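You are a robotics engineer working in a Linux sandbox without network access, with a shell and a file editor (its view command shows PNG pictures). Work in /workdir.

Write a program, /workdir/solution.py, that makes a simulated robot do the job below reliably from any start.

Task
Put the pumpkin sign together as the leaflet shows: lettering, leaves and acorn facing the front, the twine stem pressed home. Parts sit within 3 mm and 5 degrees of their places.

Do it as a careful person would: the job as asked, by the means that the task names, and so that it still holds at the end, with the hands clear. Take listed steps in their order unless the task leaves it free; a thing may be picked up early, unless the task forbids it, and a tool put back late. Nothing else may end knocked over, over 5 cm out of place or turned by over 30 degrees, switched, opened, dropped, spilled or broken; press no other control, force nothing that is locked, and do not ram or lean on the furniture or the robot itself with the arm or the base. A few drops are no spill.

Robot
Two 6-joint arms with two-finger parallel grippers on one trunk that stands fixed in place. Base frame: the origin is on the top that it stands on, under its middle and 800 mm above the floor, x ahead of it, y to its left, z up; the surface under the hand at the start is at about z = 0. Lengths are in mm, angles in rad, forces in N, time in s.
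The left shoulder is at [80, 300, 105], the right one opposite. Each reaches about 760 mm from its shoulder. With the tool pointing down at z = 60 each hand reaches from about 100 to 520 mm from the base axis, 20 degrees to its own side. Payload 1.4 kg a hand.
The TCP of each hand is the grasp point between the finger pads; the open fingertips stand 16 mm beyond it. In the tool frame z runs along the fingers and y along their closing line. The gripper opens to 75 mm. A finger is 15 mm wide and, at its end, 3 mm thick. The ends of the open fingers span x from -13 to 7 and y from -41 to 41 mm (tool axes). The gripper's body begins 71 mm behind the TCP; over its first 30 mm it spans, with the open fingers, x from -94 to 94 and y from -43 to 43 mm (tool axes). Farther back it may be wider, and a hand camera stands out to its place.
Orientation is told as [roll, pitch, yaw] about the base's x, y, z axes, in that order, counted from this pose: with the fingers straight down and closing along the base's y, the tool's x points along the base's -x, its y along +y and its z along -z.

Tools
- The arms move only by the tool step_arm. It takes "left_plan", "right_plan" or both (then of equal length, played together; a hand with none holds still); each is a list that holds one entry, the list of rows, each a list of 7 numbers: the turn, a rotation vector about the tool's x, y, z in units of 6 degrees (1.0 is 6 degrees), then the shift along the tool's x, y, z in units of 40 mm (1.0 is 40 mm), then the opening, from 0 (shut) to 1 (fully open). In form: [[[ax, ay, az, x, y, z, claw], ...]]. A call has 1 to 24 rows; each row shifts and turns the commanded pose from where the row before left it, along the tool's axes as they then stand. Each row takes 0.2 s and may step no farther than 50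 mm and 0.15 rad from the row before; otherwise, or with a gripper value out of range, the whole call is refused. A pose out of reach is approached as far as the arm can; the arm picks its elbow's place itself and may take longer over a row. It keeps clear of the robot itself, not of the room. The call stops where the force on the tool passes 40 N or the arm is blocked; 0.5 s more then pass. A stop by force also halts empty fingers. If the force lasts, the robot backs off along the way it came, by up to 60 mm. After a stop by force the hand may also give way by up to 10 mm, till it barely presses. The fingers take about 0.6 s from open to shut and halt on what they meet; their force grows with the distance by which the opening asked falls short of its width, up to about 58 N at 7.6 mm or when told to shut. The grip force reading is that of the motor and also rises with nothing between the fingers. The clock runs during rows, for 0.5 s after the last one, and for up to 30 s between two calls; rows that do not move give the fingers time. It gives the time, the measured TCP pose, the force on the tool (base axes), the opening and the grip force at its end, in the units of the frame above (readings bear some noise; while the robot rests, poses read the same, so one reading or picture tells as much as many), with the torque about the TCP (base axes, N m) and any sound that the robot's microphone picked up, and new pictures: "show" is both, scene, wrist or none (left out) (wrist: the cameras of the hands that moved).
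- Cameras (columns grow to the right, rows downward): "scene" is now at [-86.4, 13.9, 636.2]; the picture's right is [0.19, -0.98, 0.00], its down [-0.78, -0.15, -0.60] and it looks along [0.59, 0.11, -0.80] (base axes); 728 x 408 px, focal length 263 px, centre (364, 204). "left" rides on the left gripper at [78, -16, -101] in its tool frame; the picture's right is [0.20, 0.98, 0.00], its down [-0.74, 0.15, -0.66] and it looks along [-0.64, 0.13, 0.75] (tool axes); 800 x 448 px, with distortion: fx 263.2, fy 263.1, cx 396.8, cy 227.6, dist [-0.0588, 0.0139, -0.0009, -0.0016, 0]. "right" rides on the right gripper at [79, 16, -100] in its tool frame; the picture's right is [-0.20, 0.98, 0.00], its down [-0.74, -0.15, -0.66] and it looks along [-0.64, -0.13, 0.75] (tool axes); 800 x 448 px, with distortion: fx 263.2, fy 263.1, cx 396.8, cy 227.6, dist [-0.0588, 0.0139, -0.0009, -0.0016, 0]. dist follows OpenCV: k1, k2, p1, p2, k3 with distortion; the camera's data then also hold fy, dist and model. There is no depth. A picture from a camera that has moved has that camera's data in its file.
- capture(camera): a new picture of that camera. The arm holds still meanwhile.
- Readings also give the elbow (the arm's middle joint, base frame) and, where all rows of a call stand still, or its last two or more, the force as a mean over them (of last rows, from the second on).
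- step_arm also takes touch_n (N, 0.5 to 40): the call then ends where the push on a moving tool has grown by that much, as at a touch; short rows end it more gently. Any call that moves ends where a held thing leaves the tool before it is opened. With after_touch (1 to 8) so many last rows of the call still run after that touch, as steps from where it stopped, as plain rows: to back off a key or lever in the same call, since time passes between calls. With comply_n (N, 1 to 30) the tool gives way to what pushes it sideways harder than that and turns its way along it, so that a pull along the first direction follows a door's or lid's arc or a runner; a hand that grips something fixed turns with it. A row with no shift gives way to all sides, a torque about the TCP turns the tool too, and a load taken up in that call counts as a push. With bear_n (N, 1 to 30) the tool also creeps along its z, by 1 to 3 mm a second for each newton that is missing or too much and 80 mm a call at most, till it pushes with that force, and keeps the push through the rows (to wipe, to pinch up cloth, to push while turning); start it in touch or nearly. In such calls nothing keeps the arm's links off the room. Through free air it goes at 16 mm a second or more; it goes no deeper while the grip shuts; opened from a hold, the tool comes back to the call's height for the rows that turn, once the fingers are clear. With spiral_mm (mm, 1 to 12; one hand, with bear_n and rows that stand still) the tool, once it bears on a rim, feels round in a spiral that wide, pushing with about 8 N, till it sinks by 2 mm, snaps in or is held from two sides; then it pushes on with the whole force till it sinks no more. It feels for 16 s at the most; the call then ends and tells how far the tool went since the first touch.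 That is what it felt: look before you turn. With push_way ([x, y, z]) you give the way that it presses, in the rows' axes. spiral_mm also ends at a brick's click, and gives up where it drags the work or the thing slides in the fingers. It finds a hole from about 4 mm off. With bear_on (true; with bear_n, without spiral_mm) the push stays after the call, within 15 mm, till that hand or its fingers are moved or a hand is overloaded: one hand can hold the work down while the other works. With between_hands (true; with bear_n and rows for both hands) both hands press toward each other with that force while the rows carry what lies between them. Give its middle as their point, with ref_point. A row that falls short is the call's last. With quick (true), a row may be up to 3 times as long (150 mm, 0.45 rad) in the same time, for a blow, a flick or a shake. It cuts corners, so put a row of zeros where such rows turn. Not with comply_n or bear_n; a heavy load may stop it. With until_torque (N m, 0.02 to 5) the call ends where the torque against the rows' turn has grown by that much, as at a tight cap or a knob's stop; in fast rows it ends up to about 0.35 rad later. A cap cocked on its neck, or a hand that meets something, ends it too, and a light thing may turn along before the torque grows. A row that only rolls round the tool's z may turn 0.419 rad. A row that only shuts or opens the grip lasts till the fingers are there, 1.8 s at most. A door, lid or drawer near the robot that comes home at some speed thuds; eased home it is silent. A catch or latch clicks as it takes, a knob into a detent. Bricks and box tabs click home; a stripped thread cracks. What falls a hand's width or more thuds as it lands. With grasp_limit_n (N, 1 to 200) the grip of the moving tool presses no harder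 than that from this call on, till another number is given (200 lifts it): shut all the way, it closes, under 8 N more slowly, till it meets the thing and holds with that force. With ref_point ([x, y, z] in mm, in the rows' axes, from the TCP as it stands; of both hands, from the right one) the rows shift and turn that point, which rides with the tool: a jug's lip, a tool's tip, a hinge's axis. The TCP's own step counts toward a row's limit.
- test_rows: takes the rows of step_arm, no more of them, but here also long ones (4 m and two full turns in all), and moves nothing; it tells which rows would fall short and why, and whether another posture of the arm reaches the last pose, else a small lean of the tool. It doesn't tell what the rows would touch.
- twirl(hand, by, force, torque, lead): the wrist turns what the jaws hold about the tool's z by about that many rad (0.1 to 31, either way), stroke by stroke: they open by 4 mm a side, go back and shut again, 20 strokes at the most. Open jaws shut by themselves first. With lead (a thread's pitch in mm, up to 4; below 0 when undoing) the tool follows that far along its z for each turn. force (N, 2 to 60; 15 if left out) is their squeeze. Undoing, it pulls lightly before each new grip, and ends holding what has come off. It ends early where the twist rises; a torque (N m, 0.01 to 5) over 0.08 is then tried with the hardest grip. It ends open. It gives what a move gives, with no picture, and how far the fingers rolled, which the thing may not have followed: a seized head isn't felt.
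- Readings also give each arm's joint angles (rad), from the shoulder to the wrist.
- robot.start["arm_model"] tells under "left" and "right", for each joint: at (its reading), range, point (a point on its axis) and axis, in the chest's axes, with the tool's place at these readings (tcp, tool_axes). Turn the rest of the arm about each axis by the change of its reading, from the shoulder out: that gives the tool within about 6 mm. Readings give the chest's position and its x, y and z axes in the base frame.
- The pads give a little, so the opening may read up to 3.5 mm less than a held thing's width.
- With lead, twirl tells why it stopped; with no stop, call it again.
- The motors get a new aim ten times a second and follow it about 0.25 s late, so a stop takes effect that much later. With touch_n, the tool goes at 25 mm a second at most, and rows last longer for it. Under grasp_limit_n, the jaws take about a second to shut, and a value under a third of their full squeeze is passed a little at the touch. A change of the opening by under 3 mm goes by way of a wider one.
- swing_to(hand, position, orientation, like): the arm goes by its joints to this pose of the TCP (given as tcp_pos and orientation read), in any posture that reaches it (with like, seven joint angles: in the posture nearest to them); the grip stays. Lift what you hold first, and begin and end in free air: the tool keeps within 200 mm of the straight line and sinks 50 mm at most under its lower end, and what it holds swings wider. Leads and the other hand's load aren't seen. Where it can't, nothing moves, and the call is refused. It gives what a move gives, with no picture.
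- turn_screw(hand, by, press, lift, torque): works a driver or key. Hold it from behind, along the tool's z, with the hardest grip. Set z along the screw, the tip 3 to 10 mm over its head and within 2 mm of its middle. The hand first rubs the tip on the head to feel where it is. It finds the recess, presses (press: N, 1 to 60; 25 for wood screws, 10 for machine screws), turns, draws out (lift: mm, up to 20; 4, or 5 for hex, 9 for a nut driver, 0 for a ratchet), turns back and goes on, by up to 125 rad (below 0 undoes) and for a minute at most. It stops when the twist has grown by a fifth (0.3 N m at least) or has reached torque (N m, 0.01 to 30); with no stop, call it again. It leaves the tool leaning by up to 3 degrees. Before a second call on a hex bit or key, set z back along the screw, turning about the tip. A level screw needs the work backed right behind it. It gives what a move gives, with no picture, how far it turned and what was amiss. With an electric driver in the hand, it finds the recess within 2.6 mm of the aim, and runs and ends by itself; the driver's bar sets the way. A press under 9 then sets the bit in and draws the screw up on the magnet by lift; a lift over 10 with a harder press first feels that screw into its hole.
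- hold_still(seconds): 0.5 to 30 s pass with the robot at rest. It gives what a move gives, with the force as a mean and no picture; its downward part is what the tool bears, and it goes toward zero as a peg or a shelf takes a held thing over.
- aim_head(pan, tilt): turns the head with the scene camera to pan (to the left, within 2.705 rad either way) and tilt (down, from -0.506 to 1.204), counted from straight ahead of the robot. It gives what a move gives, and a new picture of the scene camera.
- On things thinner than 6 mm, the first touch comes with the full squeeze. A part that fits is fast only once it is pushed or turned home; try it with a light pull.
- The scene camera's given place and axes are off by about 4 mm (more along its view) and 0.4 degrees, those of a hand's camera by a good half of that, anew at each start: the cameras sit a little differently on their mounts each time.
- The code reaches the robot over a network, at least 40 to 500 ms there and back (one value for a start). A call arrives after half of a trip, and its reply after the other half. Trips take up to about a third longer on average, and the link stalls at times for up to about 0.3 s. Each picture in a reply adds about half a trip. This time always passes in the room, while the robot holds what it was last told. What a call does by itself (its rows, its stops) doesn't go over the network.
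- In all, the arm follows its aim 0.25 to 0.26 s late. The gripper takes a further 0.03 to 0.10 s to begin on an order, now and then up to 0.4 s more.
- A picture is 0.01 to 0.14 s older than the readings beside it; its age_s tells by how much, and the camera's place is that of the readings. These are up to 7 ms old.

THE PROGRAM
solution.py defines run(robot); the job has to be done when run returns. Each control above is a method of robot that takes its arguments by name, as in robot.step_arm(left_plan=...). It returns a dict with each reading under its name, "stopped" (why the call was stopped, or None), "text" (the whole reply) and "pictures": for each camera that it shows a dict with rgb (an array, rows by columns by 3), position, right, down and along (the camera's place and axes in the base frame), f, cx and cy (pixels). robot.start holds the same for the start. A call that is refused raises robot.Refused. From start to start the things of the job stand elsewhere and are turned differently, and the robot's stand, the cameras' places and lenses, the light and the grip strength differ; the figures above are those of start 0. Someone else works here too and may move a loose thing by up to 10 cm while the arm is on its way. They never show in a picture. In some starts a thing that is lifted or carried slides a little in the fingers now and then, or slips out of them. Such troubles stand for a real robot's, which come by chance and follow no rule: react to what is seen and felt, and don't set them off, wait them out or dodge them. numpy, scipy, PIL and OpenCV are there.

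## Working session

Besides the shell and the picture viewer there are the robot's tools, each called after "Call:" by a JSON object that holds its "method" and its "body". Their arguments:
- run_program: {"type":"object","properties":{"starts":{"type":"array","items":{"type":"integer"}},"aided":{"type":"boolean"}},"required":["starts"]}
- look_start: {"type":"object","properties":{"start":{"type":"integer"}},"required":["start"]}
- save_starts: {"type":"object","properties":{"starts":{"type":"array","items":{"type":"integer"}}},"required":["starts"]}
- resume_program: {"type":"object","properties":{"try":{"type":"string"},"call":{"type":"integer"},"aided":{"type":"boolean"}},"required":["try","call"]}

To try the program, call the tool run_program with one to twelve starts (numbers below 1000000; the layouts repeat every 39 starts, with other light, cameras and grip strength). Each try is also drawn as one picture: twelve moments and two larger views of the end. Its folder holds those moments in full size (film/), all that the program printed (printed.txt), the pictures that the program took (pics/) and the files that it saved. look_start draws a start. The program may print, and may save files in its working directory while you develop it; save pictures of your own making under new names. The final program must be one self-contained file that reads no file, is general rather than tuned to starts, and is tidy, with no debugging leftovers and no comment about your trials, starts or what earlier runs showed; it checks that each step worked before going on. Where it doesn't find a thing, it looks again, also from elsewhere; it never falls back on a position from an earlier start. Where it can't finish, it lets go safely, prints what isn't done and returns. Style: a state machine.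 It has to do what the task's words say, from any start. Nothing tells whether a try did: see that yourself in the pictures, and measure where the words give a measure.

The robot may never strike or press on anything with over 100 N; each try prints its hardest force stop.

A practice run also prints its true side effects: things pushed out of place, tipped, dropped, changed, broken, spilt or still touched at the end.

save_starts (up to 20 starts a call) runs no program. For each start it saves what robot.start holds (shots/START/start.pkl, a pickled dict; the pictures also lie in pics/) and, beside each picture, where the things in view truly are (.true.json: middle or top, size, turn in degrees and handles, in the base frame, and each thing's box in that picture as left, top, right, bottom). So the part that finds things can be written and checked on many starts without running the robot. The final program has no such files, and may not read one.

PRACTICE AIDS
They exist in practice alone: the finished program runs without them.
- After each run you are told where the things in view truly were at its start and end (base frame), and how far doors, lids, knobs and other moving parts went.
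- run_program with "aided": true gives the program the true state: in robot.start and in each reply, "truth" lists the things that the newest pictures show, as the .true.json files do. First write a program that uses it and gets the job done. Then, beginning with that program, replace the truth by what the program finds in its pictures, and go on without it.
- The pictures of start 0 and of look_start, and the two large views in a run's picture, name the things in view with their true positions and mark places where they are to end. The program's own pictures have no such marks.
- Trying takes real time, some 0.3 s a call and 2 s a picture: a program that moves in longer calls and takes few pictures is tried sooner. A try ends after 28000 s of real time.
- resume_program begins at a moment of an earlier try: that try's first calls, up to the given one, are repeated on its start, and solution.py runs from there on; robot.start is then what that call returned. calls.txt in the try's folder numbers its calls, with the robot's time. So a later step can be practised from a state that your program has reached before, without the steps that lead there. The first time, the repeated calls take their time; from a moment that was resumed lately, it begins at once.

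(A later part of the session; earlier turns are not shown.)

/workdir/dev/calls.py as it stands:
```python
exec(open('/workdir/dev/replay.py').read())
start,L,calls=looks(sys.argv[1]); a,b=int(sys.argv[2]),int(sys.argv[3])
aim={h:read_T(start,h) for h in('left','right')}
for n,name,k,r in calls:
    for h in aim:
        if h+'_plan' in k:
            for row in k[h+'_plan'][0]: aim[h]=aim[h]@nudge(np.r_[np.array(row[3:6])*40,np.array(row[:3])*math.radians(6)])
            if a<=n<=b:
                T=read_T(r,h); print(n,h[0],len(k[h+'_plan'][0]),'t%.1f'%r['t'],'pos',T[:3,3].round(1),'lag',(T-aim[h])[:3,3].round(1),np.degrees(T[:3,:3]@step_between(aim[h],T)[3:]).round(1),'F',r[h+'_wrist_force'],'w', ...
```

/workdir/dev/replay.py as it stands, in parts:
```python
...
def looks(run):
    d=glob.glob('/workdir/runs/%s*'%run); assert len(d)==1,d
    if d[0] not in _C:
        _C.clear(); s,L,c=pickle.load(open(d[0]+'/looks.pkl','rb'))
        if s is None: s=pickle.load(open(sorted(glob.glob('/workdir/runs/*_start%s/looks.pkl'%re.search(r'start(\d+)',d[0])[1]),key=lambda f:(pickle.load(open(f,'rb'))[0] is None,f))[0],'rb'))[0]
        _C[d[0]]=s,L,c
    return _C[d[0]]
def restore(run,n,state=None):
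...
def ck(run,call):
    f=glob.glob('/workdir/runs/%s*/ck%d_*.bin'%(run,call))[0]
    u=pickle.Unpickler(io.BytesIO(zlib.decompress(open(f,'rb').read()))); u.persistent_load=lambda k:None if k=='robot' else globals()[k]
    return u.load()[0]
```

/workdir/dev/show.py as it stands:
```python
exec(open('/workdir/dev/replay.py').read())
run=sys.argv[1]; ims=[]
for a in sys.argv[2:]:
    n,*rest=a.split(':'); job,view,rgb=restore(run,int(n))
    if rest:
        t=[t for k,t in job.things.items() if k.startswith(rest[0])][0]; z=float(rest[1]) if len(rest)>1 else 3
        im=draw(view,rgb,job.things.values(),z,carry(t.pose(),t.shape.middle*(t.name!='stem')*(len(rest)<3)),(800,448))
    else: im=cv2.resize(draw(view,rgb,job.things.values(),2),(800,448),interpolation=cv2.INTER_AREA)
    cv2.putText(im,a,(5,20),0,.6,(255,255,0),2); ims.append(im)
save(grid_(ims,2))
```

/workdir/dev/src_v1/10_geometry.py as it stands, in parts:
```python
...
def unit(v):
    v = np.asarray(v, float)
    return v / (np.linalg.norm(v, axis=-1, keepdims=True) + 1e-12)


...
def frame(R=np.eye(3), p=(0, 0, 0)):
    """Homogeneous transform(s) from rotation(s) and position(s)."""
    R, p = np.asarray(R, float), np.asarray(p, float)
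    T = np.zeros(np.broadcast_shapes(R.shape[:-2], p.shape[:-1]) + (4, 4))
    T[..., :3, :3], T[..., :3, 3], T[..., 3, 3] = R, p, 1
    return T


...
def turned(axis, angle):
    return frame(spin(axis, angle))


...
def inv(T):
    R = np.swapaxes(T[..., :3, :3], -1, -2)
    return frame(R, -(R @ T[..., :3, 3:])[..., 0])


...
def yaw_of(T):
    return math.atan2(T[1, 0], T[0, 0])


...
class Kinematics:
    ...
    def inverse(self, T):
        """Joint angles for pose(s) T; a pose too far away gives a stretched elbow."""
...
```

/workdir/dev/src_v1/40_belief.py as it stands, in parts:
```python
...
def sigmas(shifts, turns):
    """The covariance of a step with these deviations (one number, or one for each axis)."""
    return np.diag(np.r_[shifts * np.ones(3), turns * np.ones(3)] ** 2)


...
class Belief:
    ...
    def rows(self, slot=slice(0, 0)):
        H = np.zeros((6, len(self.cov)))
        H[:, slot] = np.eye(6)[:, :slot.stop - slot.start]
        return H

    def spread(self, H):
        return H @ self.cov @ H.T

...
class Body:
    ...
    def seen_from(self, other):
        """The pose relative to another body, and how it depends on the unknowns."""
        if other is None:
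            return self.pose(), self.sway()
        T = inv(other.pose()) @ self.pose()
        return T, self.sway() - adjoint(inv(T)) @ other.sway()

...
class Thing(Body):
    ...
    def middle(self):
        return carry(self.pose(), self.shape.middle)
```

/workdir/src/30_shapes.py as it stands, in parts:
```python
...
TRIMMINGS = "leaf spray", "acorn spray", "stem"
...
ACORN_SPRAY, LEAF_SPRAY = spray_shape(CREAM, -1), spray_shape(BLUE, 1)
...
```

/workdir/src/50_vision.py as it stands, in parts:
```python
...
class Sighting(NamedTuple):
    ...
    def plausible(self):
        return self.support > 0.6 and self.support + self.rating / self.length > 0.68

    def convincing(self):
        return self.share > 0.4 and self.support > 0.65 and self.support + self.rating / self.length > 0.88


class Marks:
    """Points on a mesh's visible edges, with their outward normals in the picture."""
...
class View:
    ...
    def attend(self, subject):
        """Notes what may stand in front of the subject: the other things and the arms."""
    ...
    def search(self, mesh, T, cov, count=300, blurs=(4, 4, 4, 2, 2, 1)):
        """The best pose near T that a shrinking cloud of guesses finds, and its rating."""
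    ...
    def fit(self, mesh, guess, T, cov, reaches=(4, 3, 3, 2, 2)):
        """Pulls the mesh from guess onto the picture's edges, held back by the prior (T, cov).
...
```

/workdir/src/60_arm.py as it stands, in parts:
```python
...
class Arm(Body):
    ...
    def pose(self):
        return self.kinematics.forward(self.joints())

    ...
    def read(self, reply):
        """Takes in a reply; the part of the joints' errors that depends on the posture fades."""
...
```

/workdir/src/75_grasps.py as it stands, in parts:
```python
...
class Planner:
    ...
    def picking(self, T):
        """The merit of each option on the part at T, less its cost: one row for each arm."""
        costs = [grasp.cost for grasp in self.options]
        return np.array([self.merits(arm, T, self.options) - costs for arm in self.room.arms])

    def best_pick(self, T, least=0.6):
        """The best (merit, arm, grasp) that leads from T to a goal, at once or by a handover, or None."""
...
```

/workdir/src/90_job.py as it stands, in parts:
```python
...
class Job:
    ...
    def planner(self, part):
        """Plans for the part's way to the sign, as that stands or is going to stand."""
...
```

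```bash
cd /workdir && cat > dev/m1.py <<'E'
# miss / false-accept statistics for following trimmings & held board
exec(open('/workdir/dev/replay.py').read())
rng=np.random.default_rng(1); rows=[]
for spec in sys.argv[1:]:
    run,last=spec.split(':'); L=looks(run)[1]
    for n in range(10,min(int(last),len(L))):
        if L[n]['cam']=='scene': continue
        job,view,rgb=restore(run,n)
        for name in TRIMMINGS:
            t=job.things[name]
            if not t.known or np.linalg.norm(t.middle()-view.camera.pose()[:3,3])>280: continue
            view.attend(t); T,H=t.seen_from(view.camera); m=Marks(view,t.shape,T,4)
            if m.share<.5 or len(m.places)<18: continue
            cov=t.belief.spread(H)+sigmas(.1,.001)+sigmas(.7,.005)
            for wrong in (0,1):
                G=T if not wrong else frame(p=unit(np.r_[rng.normal(size=2),0])*rng.uniform(25,50))@T
                c=cov+t.play*wrong
                s=view.fit(t.shape,view.search(t.shape,G,c)[0],G,c)
                if s: rows.append((run[-2:],n,name,wrong,s.support,s.rating/s.length,s.plausible(),s.convincing(),abs(unit(inv(T)[:3,3]-t.shape.middle)[1])))
pickle.dump(rows,open('/tmp/m1_%s.pkl'%sys.argv[1][:12],'wb'))
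for name in TRIMMINGS:
    for lo,hi in((0,.3),(.3,1.1)):
        r=[x for x in rows if x[2]==name and lo<=x[8]<hi]; g=[x for x in r if not x[3]]; b=[x for x in r if x[3]]
        if g and b: print('%-12s face %.1f'%(name,lo),'true: n',len(g),'missed',sum(not x[6] for x in g),'sup',np.percentile([x[4] for x in g],[5,50]).round(2),'rate',np.percentile([x[5] for x in g],[5,50]).round(2),'| wrong: plaus',sum(x[6] for x in b),'conv',sum(x[7] for x in b),'sup',np.percentile([x[4] for x in b],[50,95]).round(2),'rate',np.percentile([x[5] for x in b],[50,95]).round(2))
print([(x[0],x[1],x[2][:2],round(x[4],2),round(x[5],2)) for x in rows if not x[3] and not x[6]])
E
(python dev/m1.py 016_start0:163 016_start12:94 > /tmp/a.txt & python dev/m1.py 016_start4:999 016_start26:999 > /tmp/b.txt; wait); cat /tmp/a.txt /tmp/b.txt | sed 's/np.float64//g'
```

```text
leaf spray   face 0.0 true: n 26 missed 9 sup [0.62 0.8 ] rate [-0.15 -0.01] | wrong: plaus 1 conv 0 sup [0.39 0.71] rate [-0.16  0.12]
leaf spray   face 0.3 true: n 13 missed 0 sup [0.86 0.92] rate [0.02 0.2 ] | wrong: plaus 1 conv 1 sup [0.36 0.72] rate [-0.12  0.26]
acorn spray  face 0.0 true: n 30 missed 1 sup [0.65 0.75] rate [-0.02  0.03] | wrong: plaus 1 conv 0 sup [0.34 0.56] rate [-0.18 -0.07]
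acorn spray  face 0.3 true: n 26 missed 0 sup [0.75 0.81] rate [-0.04  0.04] | wrong: plaus 0 conv 0 sup [0.25 0.44] rate [-0.23  0.04]
stem         face 0.0 true: n 14 missed 0 sup [0.82 0.89] rate [0.04 0.14] | wrong: plaus 0 conv 0 sup [0.27 0.46] rate [-0.23 -0.06]
stem         face 0.3 true: n 67 missed 0 sup [0.8  0.91] rate [0.   0.11] | wrong: plaus 1 conv 0 sup [0.35 0.62] rate [-0.21 -0.02]
[('t0', 110, 'ac', np.float32(0.62), -0.02), ('t0', 144, 'le', np.float32(0.79), -0.15), ('t0', 145, 'le', np.float32(0.81), -0.14), ('t0', 147, 'le', np.float32(0.79), -0.14), ('t0', 149, 'le', np.float32(0.77), -0.13), ('t0', 151, 'le', np.float32(0.78), -0.15), ('t0', 152, 'le', np.float32(0.78), -0.15), ('t0', 156, 'le', np.float32(0.63), -0.08), ('t0', 159, 'le', np.float32(0.61), -0.03), ('t0', 162, 'le', np.float32(0.65), -0.04)]
leaf spray   face 0.0 true: n 34 missed 10 sup [0.62 0.71] rate [-0.09  0.03] | wrong: plaus 1 conv 0 sup [0.43 0.66] rate [-0.19  0.05]
leaf spray   face 0.3 true: n 40 missed 0 sup [0.72 0.86] rate [0.01 0.34] | wrong: plaus 2 conv 2 sup [0.27 0.52] rate [-0.17  0.17]
acorn spray  face 0.0 true: n 35 missed 11 sup [0.64 0.71] rate [-0.05  0.01] | wrong: plaus 0 conv 0 sup [0.36 0.54] rate [-0.19 -0.09]
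acorn spray  face 0.3 true: n 51 missed 4 sup [0.47 0.84] rate [-0.08  0.36] | wrong: plaus 1 conv 1 sup [0.23 0.45] rate [-0.23  0.16]
stem         face 0.0 true: n 47 missed 1 sup [0.78 0.85] rate [0.02 0.13] | wrong: plaus 0 conv 0 sup [0.29 0.46] rate [-0.21 -0.01]
stem         face 0.3 true: n 86 missed 3 sup [0.69 0.9 ] rate [0.04 0.15] | wrong: plaus 8 conv 3 sup [0.3  0.72] rate [-0.22  0.18]
[('t4', 16, 'ac', np.float32(0.12), -0.19), ('t4', 17, 'ac', np.float32(0.24), -0.08), ('t4', 18, 'ac', np.float32(0.15), -0.24), ('t4', 73, 'st', np.float32(0.69), -0.02), ('t4', 97, 'ac', np.float32(0.7), -0.07), ('t4', 100, 'ac', np.float32(0.72), -0.04), ('t4', 104, 'ac', np.float32(0.7), -0.02), ('t4', 106, 'ac', np.float32(0.7), -0.04), ('t4', 108, 'ac', np.float32(0.68), -0.01), ('t4', 126, 'le', np.float32(0.69), -0.03), ('t4', 128, 'le', np.float32(0.64), -0.08), ('t4', 130, 'le', np.float32(0.65), -0.04), ('t4', 132, 'le', np.float32(0.64), -0.05), ('t4', 134, 'le', np.float32(0.72), -0.07), ('t4', 136, 'le', np.float32(0.7), -0.09), ('t4', 138, 'le', np.float32(0.71), -0.09), ('t4', 140, 'le', np.float32(0.72), -0.08), ('t4', 142, 'le', np.float32(0.68), -0.07), ('26', 32, 'st', np.float32(0.56), 0.17), ('26', 38, 'st', np.float32(0.58), 0.15), ('26', 52, 'st', np.float32(0.68), -0.11), ('26', 88, 'ac', np.float32(0.67), -0.06), ('26', 89, 'ac', np.float32(0.64), -0.03), ('26', 91, 'ac', np.float32(0.72), -0.07), ('26', 99, 'ac', np.float32(0.64), 0.03), ('26', 103, 'ac', np.float32(0.65), 0.01), ('26', 105, 'ac', np.float32(0.66), 0.0), ('26', 113, 'ac', np.float32(0.64), 0.0), ('26', 120, 'le', np.float32(0.69), -0.05)]
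```

```bash
cd /workdir && awk '$1>=28 && $1<=125' runs/016_start4/log.txt | cut -c1-140 | grep -v misfit; grep -h "STATE\|pick\|detour\|take\|deliver \|misfit" runs/016_start26/log.txt | cut -c1-110 | grep -v "STATE choose" | awk '!s[$3 $4 $5 $6 $7 $8]++' | head -50
```

```text
  30  76    look 8 left rest:0.91/0.15/0.9 board:0.70/0.18/0.9 leafl:1.00/0.45/1.7 
  30  76    discover acorn spray 0.56 0.09 0.92 [474.02 156.34  41.04] [-0.61 -0.35  0.71]
  30  76 inspect acorn spray [ 141.68 -112.28   33.76]
  34  90    look 9 right tray:0.88/0.39/1.4 foot:0.93/0.37/2.1 rest:0.86/0.34/4.4 board:0.90/0.22/4.5 leafl:0.99/0.67/2.9 
  34  90    discover acorn spray 0.82 0.35 1.0 [ 141.9  -133.25   26.53] [-0.64  0.71  0.3 ]
  37  99    look 10 right tray:0.87/0.24/0.7 foot:0.79/0.21/1.2 rest:0.89/0.33/2.1 board:0.88/0.16/2.3 acorn:0.80/0.44/1.2 
  37  99 inspect leaf spray [ 289.55 -258.17   66.94]
  40 105    look 11 right tray:0.99/0.45/2.1 foot:0.92/0.47/4.1 stem:0.94/0.33/2.8 leafl:0.99/0.64/4.9 
  40 105    discover leaf spray 0.91 0.39 0.98 [ 294.91 -258.46   67.  ] [ 0.   -0.01  1.  ]
  43 113    look 12 right tray:0.94/0.48/1.9 leaf:0.89/0.25/1.6 stem:0.89/0.18/1.7 leafl:0.99/0.74/2.8 
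  43 113 site [260.   0.   0.]
  43 113 STATE choose None
  43 113 STATE move_aside acorn spray
  47 121    look 13 right tray:0.90/0.22/1.9 acorn:0.77/0.38/1.2 
  47 121 detour ('right', 15, array([ 171.42, -390.  ,    8.92]))
  51 129    look 14 right tray:0.98/0.38/2.7 leaf:0.93/0.27/3.1 acorn:0.83/0.49/3.3 
  52 131       settle 1 1.5 [-0.37  0.04  0.18]
  54 132    look 15 right tray:0.96/0.39/1.3 leaf:0.96/0.31/1.1 acorn:0.84/0.53/3.1 
  57 136       settle 3 1.5 [0.82 1.05 2.04]
  61 139       settle 4 1.2 [-0.68  1.8   8.15]
  61 139 TROUBLE the right hand does not get to the acorn spray
  61 139 STATE recover acorn spray
  63 142 STATE choose acorn spray
  63 142 STATE move_aside acorn spray
  67 147    look 16 right tray:0.89/0.27/2.2 leaf:0.94/0.21/2.0 leafl:1.00/0.69/1.7 MISSED acorn spray
  70 153    look 17 right tray:0.76/0.23/1.3 foot:0.85/0.33/1.3 leafl:1.00/0.78/2.2 MISSED acorn spray
  73 159    look 18 right tray:0.90/0.32/0.3 foot:0.93/0.34/0.3 rest:0.83/0.22/0.4 MISSED acorn spray
  73 159 inspect acorn spray [ 148.56 -119.24   20.  ]
  76 165    look 19 right foot:0.94/0.33/1.5 rest:0.85/0.25/2.3 board:0.82/0.23/2.3 leafl:1.00/0.67/1.9 
  76 165    discover acorn spray 0.9 0.56 1.0 [ 130.85 -114.18   26.14] [0.34 0.84 0.41]
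  79 173    look 20 right foot:0.96/0.32/0.4 rest:0.93/0.33/0.6 board:0.91/0.22/0.6 acorn:0.84/0.48/0.9 leafl:0.99/0.68/0.5 
  79 173 detour ('right', 15, array([ 115.17, -124.54,   11.14]))
  83 181    look 21 right tray:0.95/0.39/1.5 rest:0.77/0.12/4.2 leaf:0.92/0.17/1.4 acorn:0.87/0.52/3.2 
  85 184       settle 2 1.5 [-0.53 -0.62 -0.36]
  87 185    look 22 right tray:0.93/0.38/0.5 rest:0.79/0.12/1.9 leaf:0.93/0.20/0.5 acorn:0.87/0.55/0.5 
  88 187       settle 1 1.5 [-0.07 -1.11 -0.31]
  92 191       settle 4 1.2 [-0.1   0.6   2.98]
  93 192 take right acorn spray width 13.2 15 miss [ 0.74  0.27 -2.94 -0.01  0.01  0.01]
  97 196       settle 1 2.5 [ 0.34 -0.6  -1.65]
  97 196 lifted [ 0.34 -0.6  27.35] [ 0.2  0.6 -3. ] 13.2
  97 196 STATE deliver acorn spray
 101 209    look 23 right acorn:0.89/0.51/5.4 
 104 212       settle 3 2 [0.68 0.85 0.82]
 106 214 set down [ 2.59  0.44  1.4  -0.   -0.    0.01] [-0.8 -1.2  7.5]
 112 220    look 24 right acorn:0.90/0.53/1.2 
 112 220 STATE choose acorn spray
 112 220 STATE fetch foot
 116 229    look 25 right tray:0.91/0.02/0.9 foot:0.97/0.54/2.8 rest:0.97/0.53/5.0 board:0.85/0.22/4.8 leafl:1.00/1.00/3.4 
 116 229 pick (np.float64(2.815376833452561), 'left', 29.5)
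 121 243    look 26 left tray:0.82/0.37/2.6 foot:0.97/0.41/1.6 rest:0.94/0.30/1.8 board:0.77/0.17/1.4 stem:0.98/0.24/2.4 leafl:0.99/0.61/1.4
 125 250    look 27 left foot:0.98/0.45/0.7 rest:0.91/0.19/0.9 
   0   0 STATE wake None
   9  17 STATE survey None
  43 119 STATE move_aside acorn spray
  46 125 detour ('right', 5, array([ 413.68, -352.51,    8.35]))
  60 146 take right acorn spray width 4.3 5 miss [-0.54  0.91 -0.83 -0.   -0.    0.  ]
  65 151 STATE deliver acorn spray
  78 169 STATE fetch foot
  82 178 pick (np.float64(3.0), 'left', 29.5)
  97 206 take left foot width 29.4 29.5 miss [ 0.33  1.12 -0.28  0.    0.   -0.  ]
 103 211 STATE deliver foot
 103 211 deliver 3.0
 116 229 STATE fetch board
 120 237 pick (np.float64(2.859375), 'right', 18)
 141 273 take right board width 17.7 18 miss [-0.63 -0.3  -0.22 -0.    0.    0.  ]
 148 279 STATE deliver board
 148 279 deliver 2.93
 225 368    misfit board [ 0.7  -0.01  0.85] 0.35
 225 368 STATE fetch stem
 230 382 pick (np.float64(1.6554947178935484), 'right', 21)
 243 399 take right stem width 20.8 21 miss [-0.72  0.9  -0.13 -0.    0.   -0.  ]
 249 403 STATE deliver stem
 249 403 deliver -inf
 270 435 take left stem width 18.3 20 miss [-0.18  0.53 -0.13 -0.   -0.01 -0.  ]
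 327 500    misfit board [ 0.81 -0.22  0.59] 0.22
 327 500    misfit stem [-0.24  0.54  0.34] 0.32
 327 500 STATE fetch acorn spray
 331 513 pick (np.float64(2.1559999999999997), 'right', 15)
 347 533 take right acorn spray width 13.3 15 miss [ 0.34 -0.48 -0.76 -0.    0.    0.  ]
 378 586 take left acorn spray width 4.7 5 miss [ 0.69  0.83 -0.03 -0.    0.   -0.01]
 455 678    misfit board [ 0.88 -0.39  0.83] 0.51
 455 678    misfit stem [-0.19  0.32  0.3 ] 0.46
 455 678    misfit acorn spray [ 0.15 -0.09 -0.15] 0.15
 455 678 STATE fetch leaf spray
 460 693 pick (np.float64(1.499505960690528), 'right', 5)
 460 693 STATE move_aside leaf spray
 463 697 detour ('right', 5, array([ 229.69, -220.55,   25.59]))
 475 713 take right leaf spray width 5.3 5 miss [ 0.41 -0.05 -0.41 -0.   -0.   -0.  ]
 484 724    misfit board [ 0.87 -0.39  0.82] 0.5
 484 724    misfit stem [-0.2   0.32  0.3 ] 0.46
 484 724    misfit acorn spray [ 0.14 -0.09 -0.15] 0.15
 488 731 pick (np.float64(1.719035172485821), 'left', 5)
 511 767 take left leaf spray width 3.4 5 miss [ 5.16  1.36 -1.55 -0.    0.02  0.  ]
 517 772 STATE deliver leaf spray
 517 772 deliver 2.1
 587 852    misfit board [ 0.78 -0.29  0.82] 0.45
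 587 852    misfit stem [-0.23  0.2   0.23] 0.38
 587 852    misfit acorn spray [-0.01  0.17  0.15] 0.49
 587 852    misfit leaf spray [ 0.25 -0.08 -0.02] 1.56
 587 852 STATE review None
 603 895    misfit board [0.59 0.08 0.14] 0.37
```

```bash
cd /workdir && python dev/show.py 016_start4 14:acorn:3 15:acorn:3 && python dev/calls.py 016_start4 55 63 && awk '$1>=488 && $1<=517' runs/016_start26/log.txt | cut -c1-140 && python dev/calls.py 016_start26 500 511
```

```text
55 r 4 t134.5 pos [ 176.7 -110.    31.3] lag [-0.3  2.   2.5] [ 1.6  0.4 -0.2] F [-0.4, -1.3, 2.0] w 28.1 
56 r 1 t135.4 pos [ 176.5 -110.2   31. ] lag [0.6 5.8 7.7] [ 2.3  0.2 -0.2] F [-0.3, -0.4, 7.8] w 28.1 
57 r 1 t136.2 pos [ 177.5 -111.3   30.6] lag [-0.9  7.4  8.9] [ 2.4  0.3 -0.6] F [-1.5, -0.9, 6.9] w 28.1 
58 r 1 t137.1 pos [ 176.  -110.8   30.7] lag [ 1.4  7.2 13.9] [ 1.6  0.4 -0.4] F [4.2, 4.8, 8.6] w 28.1 
59 r 1 t137.9 pos [ 176.  -111.9   29.8] lag [ 1.   9.7 18.5] [ 1.7  0.4 -0.5] F [5.8, 9.1, 14.7] w 28.1 
60 r 1 t138.8 pos [ 175.2 -112.3   29.8] lag [ 2.4 11.9 21.7] [ 2.7  0.2 -0.7] F [5.5, 6.9, 16.2] w 28.1 
61 r 1 t139.6 pos [ 174.4 -113.1   29.3] lag [ 1.8 12.7 24. ] [ 3.2  0.2 -0.6] F [3.6, 5.8, 17.3] w 28.1 
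62 r 4 t141.2 pos [ 177.3 -108.3   43. ] lag [-0.8 -0.5 -2.2] [ 0.1  0.4 -0.3] F [0.9, -0.1, -2.7] w 28.1 
63 r 2 t142.2 pos [184.6 -99.   69. ] lag [-0.3  0.5 -0.3] [ 0.7  0.1 -0.5] F [-2.0, -4.2, -0.7] w 28.1 
 488 731    look 121 right tray:0.99/0.58/4.3 leaf:0.83/0.32/2.1 
 488 731 pick (np.float64(1.719035172485821), 'left', 5)
 494 744    look 122 left tray:0.99/0.63/5.4 foot:0.89/0.25/3.6 board:0.83/0.19/3.1 leaf:0.86/0.17/5.3 
 498 753    look 123 left tray:0.98/0.44/4.9 board:0.71/0.23/2.5 leaf:0.75/0.08/4.7 leafl:1.00/0.63/2.1 
 501 757       settle 3 1.5 [-0.52 -4.02  4.66]
 503 758    look 124 left tray:0.97/0.42/1.7 leaf:0.83/0.06/1.6 leafl:1.00/0.65/1.2 
 506 761       settle 3 1.5 [ 1.92 -1.96  5.56]
 510 765       settle 4 1.2 [-0.9   5.14 -1.91]
 511 767 take left leaf spray width 3.4 5 miss [ 5.16  1.36 -1.55 -0.    0.02  0.  ]
 515 771       settle 1 2.5 [-0.71 -0.02  3.4 ]
 515 771 lifted [-0.71 -0.02 32.4 ] [-2.1 10.3 -5.3] 3.4
 517 772    look 125 left tray:0.98/0.47/2.5 leafl:1.00/0.66/1.0 MISSED leaf spray
 517 772 STATE deliver leaf spray
 517 772 deliver 2.1
500 l 1 t756.2 pos [ 237.2 -220.   129.3] lag [ 5.7 -2.5  4.2] [-0.6  1.6  0.9] F [2.8, -6.1, 3.6] w 26.0 
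501 l 1 t757.0 pos [ 233.7 -221.6  125.9] lag [ 4.4 -4.2  3.4] [-0.8  1.9  1.2] F [-0.3, 6.0, -2.8] w 26.0 
504 l 2 t760.2 pos [ 235.5 -225.5  113.3] lag [-2.  -1.4  2.8] [-0.4  1.   0.4] F [-2.5, 6.3, -1.9] w 26.0 
505 l 1 t761.1 pos [ 235.4 -227.6  116.4] lag [ 0.2 -1.6  0.3] [-0.1  2.   0.7] F [-0.2, 0.6, -0.4] w 26.0 
506 l 1 t761.9 pos [ 239.7 -227.4  116.9] lag [-1.2 -4.   2.6] [-0.2  1.5  0.1] F [-1.7, 1.9, 1.2] w 26.0 
507 l 1 t762.8 pos [ 238.8 -233.   111.8] lag [ 1.6 -2.   6.7] [-0.9  1.   1.1] F [-2.4, 6.8, -2.0] w 26.0 
508 l 1 t763.7 pos [ 241.  -232.9  112.3] lag [-0.4 -4.1  6.2] [-0.8  1.3  0.2] F [-1.1, 1.2, 0.6] w 26.0 
509 l 1 t764.5 pos [ 239.4 -233.   109.5] lag [ 0.3 -5.5  6.7] [-1.2  1.5  0.5] F [2.5, -9.0, 3.4] w 26.0 
510 l 2 t765.6 pos [ 239.1 -225.   101.9] lag [ 0.3 -6.1  9.5] [-1.5  0.8  0.1] F [-1.0, 0.4, 0.8] w 26.0 
511 l 4 t767.2 pos [ 238.9 -225.   101.8] lag [ 0.1 -6.1  9.4] [-1.5  0.9  0.1] F [-1.2, 0.5, 0.7] w 3.4 
```

View /workdir/v/a.jpg

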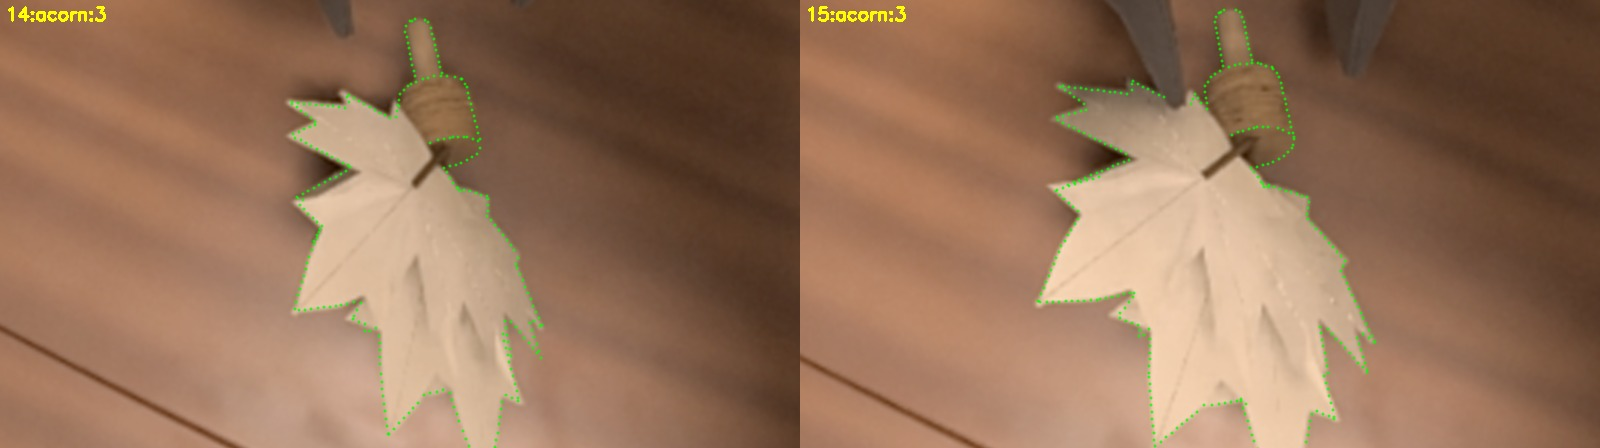

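```bash
cd /workdir && cat > dev/t7.py <<'E'
exec(open('/workdir/dev/replay.py').read())
for m,r in LEAF_SPRAY.lofts[2:]: print(np.array(r[1]).round(0).astype(int).tolist())
for c in (505,531,535,564):
    job=ck('016_start0',c); p=job.things['leaf spray']; T=p.pose(); PL=job.planner(p); M=PL.picking(T); pk=PL.best_pick(T)
    print(c,T[:3,3],np.degrees(yaw_of(T)),'pick',M[:,:len(PL.holds)].max(1),'placeable',[(v>0.6).sum() for v in PL.placeable.values()],pk and pk[0])
job=ck('016_start0',505); p=job.things['leaf spray']; T=p.pose(); PL=job.planner(p); M=PL.picking(T)
for a in np.arange(-1.8,1.9,.3):
    G=T@turned(2,a); both=np.minimum(M,PL.picking(G)); pk=PL.best_pick(G); print('%.1f'%a,both.max(1),pk and (round(pk[0],2),pk[1].name,pk[2].width))
arm=job.arms[1]
for k,g in enumerate(PL.holds):
    if PL.placeable[arm][k]>.6: print(k,round(PL.placeable[arm][k],1),round(g.cost,2),g.pose[:3,2].round(2),g.pose[:3,0].round(1),g.pose[:3,3].round(),arm.kinematics.inverse(T@g.pose).round(2))
E
python dev/t7.py; python -c "
exec(open('/workdir/dev/replay.py').read()); k=ck('016_start0',505).arms[1].kinematics; print(k.low,k.high,k.hand)"
```

```text
[[5, -3, 71], [9, -2, 63], [11, -2, 57], [16, -3, 58], [11, -1, 41], [26, -4, 48], [24, -4, 40], [31, -6, 41], [22, -3, 30], [25, -4, 28], [14, -2, 23], [16, -3, 18], [1, -1, 20], [-15, -3, 20], [-12, -2, 25], [-22, -4, 32], [-19, -3, 34], [-26, -6, 46], [-19, -4, 44], [-20, -4, 52], [-6, -1, 42], [-8, -3, 60], [-3, -2, 58], [0, -2, 64]]
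[[27, -1, 63], [27, 0, 54], [27, 0, 48], [32, 0, 47], [21, 1, 34], [37, -2, 35], [32, -2, 29], [38, -3, 27], [26, -1, 21], [27, -2, 17], [16, 0, 17], [16, -1, 12], [3, 1, 20], [-10, -1, 26], [-6, 0, 29], [-12, -2, 39], [-8, -1, 40], [-9, -3, 53], [-5, -2, 49], [-2, -2, 56], [6, 1, 42], [11, 0, 58], [15, 0, 55], [20, 0, 59]]
[[45, 2, 47], [41, 2, 39], [38, 3, 34], [42, 2, 31], [27, 3, 24], [41, 1, 18], [35, 1, 15], [39, -1, 11], [27, 1, 10], [26, 1, 6], [16, 3, 11], [14, 2, 7], [7, 4, 19], [-3, 2, 29], [2, 3, 30], [1, 1, 41], [4, 1, 41], [9, -1, 53], [11, 1, 47], [16, 1, 52], [18, 3, 37], [29, 2, 49], [31, 3, 44], [36, 2, 46]]
505 [ 237.012 -302.005   25.697] -109.0725259690451 pick [ -inf 2.539] placeable [np.int64(3), np.int64(20)] None
531 [ 236.762 -301.645   25.621] -139.50533009916168 pick [-inf 2.82] placeable [np.int64(3), np.int64(20)] None
535 [ 236.687 -301.722   25.74 ] -139.33238038770207 pick [ -inf 2.817] placeable [np.int64(3), np.int64(20)] None
564 [ 236.048 -301.185   25.78 ] 134.97002977861402 pick [2.859 2.881] placeable [np.int64(3), np.int64(20)] 2.269824823318843
-1.8 [ -inf 2.539] (np.float64(1.85), 'right', 5)
-1.5 [ -inf 2.477] None
-1.2 [ -inf 1.949] None
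-0.9 [ -inf 1.976] None
-0.6 [ -inf 2.539] None
-0.3 [ -inf 2.539] (np.float64(1.98), 'right', 5)
0.0 [ -inf 2.539] None
0.3 [ -inf 2.446] (np.float64(1.33), 'left', 5)
0.6 [ -inf 2.388] (np.float64(1.01), 'left', 5)
0.9 [ -inf 2.359] (np.float64(1.39), 'left', 5)
1.2 [ -inf 2.359] (np.float64(1.16), 'left', 5)
1.5 [ -inf 2.359] None
1.8 [ -inf 2.359] None
60 2.3 0.19 [-0.52  0.   -0.85] [ 0.9  0.  -0.5] [11.  0. 62.] [-0.35 -0.38  2.29  1.26 -0.55 -1.59]
61 3.0 0.27 [-0.68  0.   -0.73] [ 0.7  0.  -0.7] [13.  0. 61.] [-0.55 -0.3   2.3   1.35 -0.72 -1.86]
62 3.0 0.38 [-0.81  0.   -0.58] [ 0.6  0.  -0.8] [14.  0. 60.] [-0.71 -0.16  2.3   1.48 -0.85 -2.16]
63 3.0 0.52 [-0.91  0.   -0.41] [ 0.4  0.  -0.9] [15.  0. 58.] [-0.83  0.04  2.3   1.63 -0.92 -2.49]
64 3.0 0.7 [-0.98  0.   -0.22] [ 0.2  0.  -1. ] [16.  0. 56.] [-0.92  0.25  2.3   1.77 -0.95 -2.81]
72 2.4 0.02 [-0.56  0.   -0.83] [ 0.8  0.  -0.6] [21.  0. 60.] [-0.46 -0.35  2.29  1.3  -0.59 -1.72]
73 3.0 0.06 [-0.72  0.   -0.7 ] [ 0.7  0.  -0.7] [22.  0. 58.] [-0.64 -0.24  2.29  1.4  -0.75 -2.  ]
74 3.0 0.14 [-0.84  0.   -0.54] [ 0.5  0.  -0.8] [24.  0. 57.] [-0.79 -0.08  2.29  1.54 -0.85 -2.3 ]
75 3.0 0.26 [-0.93  0.   -0.36] [ 0.4  0.  -0.9] [25.  0. 55.] [-0.9   0.12  2.28  1.68 -0.9  -2.61]
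76 3.0 0.4 [-0.99  0.   -0.17] [ 0.2  0.  -1. ] [26.  0. 53.] [-0.97  0.34  2.28  1.81 -0.91 -2.9 ]
77 2.4 0.58 [-1.    0.    0.03] [-0.  0. -1.] [26.  0. 51.] [-1.02  0.56  2.27  1.92 -0.89  3.12]
84 2.6 0.12 [-0.61  0.   -0.8 ] [ 0.8  0.  -0.6] [29.  0. 54.] [-0.55 -0.31  2.3   1.33 -0.63 -1.85]
85 3.0 0.14 [-0.75  0.   -0.66] [ 0.7  0.  -0.8] [31.  0. 53.] [-0.73 -0.18  2.29  1.44 -0.76 -2.13]
86 3.0 0.19 [-0.87  0.   -0.5 ] [ 0.5  0.  -0.9] [33.  0. 51.] [-0.86  0.    2.28  1.58 -0.84 -2.42]
87 3.0 0.27 [-0.95  0.   -0.32] [ 0.3  0.  -0.9] [34.  0. 49.] [-0.95  0.21  2.27  1.71 -0.88 -2.71]
88 2.6 0.38 [-0.99  0.   -0.12] [ 0.1  0.  -1. ] [34.  0. 47.] [-1.02  0.43  2.26  1.83 -0.88 -2.98]
96 2.8 0.27 [-0.64  0.   -0.76] [ 0.8  0.  -0.6] [37.  0. 47.] [-0.64 -0.26  2.31  1.35 -0.65 -1.96]
97 3.0 0.25 [-0.78  0.   -0.62] [ 0.6  0.  -0.8] [39.  0. 46.] [-0.8  -0.1   2.3   1.47 -0.77 -2.24]
98 3.0 0.27 [-0.89  0.   -0.45] [ 0.5  0.  -0.9] [40.  0. 44.] [-0.91  0.09  2.28  1.6  -0.83 -2.53]
99 3.0 0.31 [-0.96  0.   -0.27] [ 0.3  0.  -1. ] [41.  0. 42.] [-1.    0.3   2.26  1.73 -0.86 -2.8 ]
[-2.4   -1.536  0.035 -1.536 -1.536 -2.059] [2.4   2.059 3.054 1.536 1.536 2.059] [ 43.984  -0.012 166.34 ]
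```

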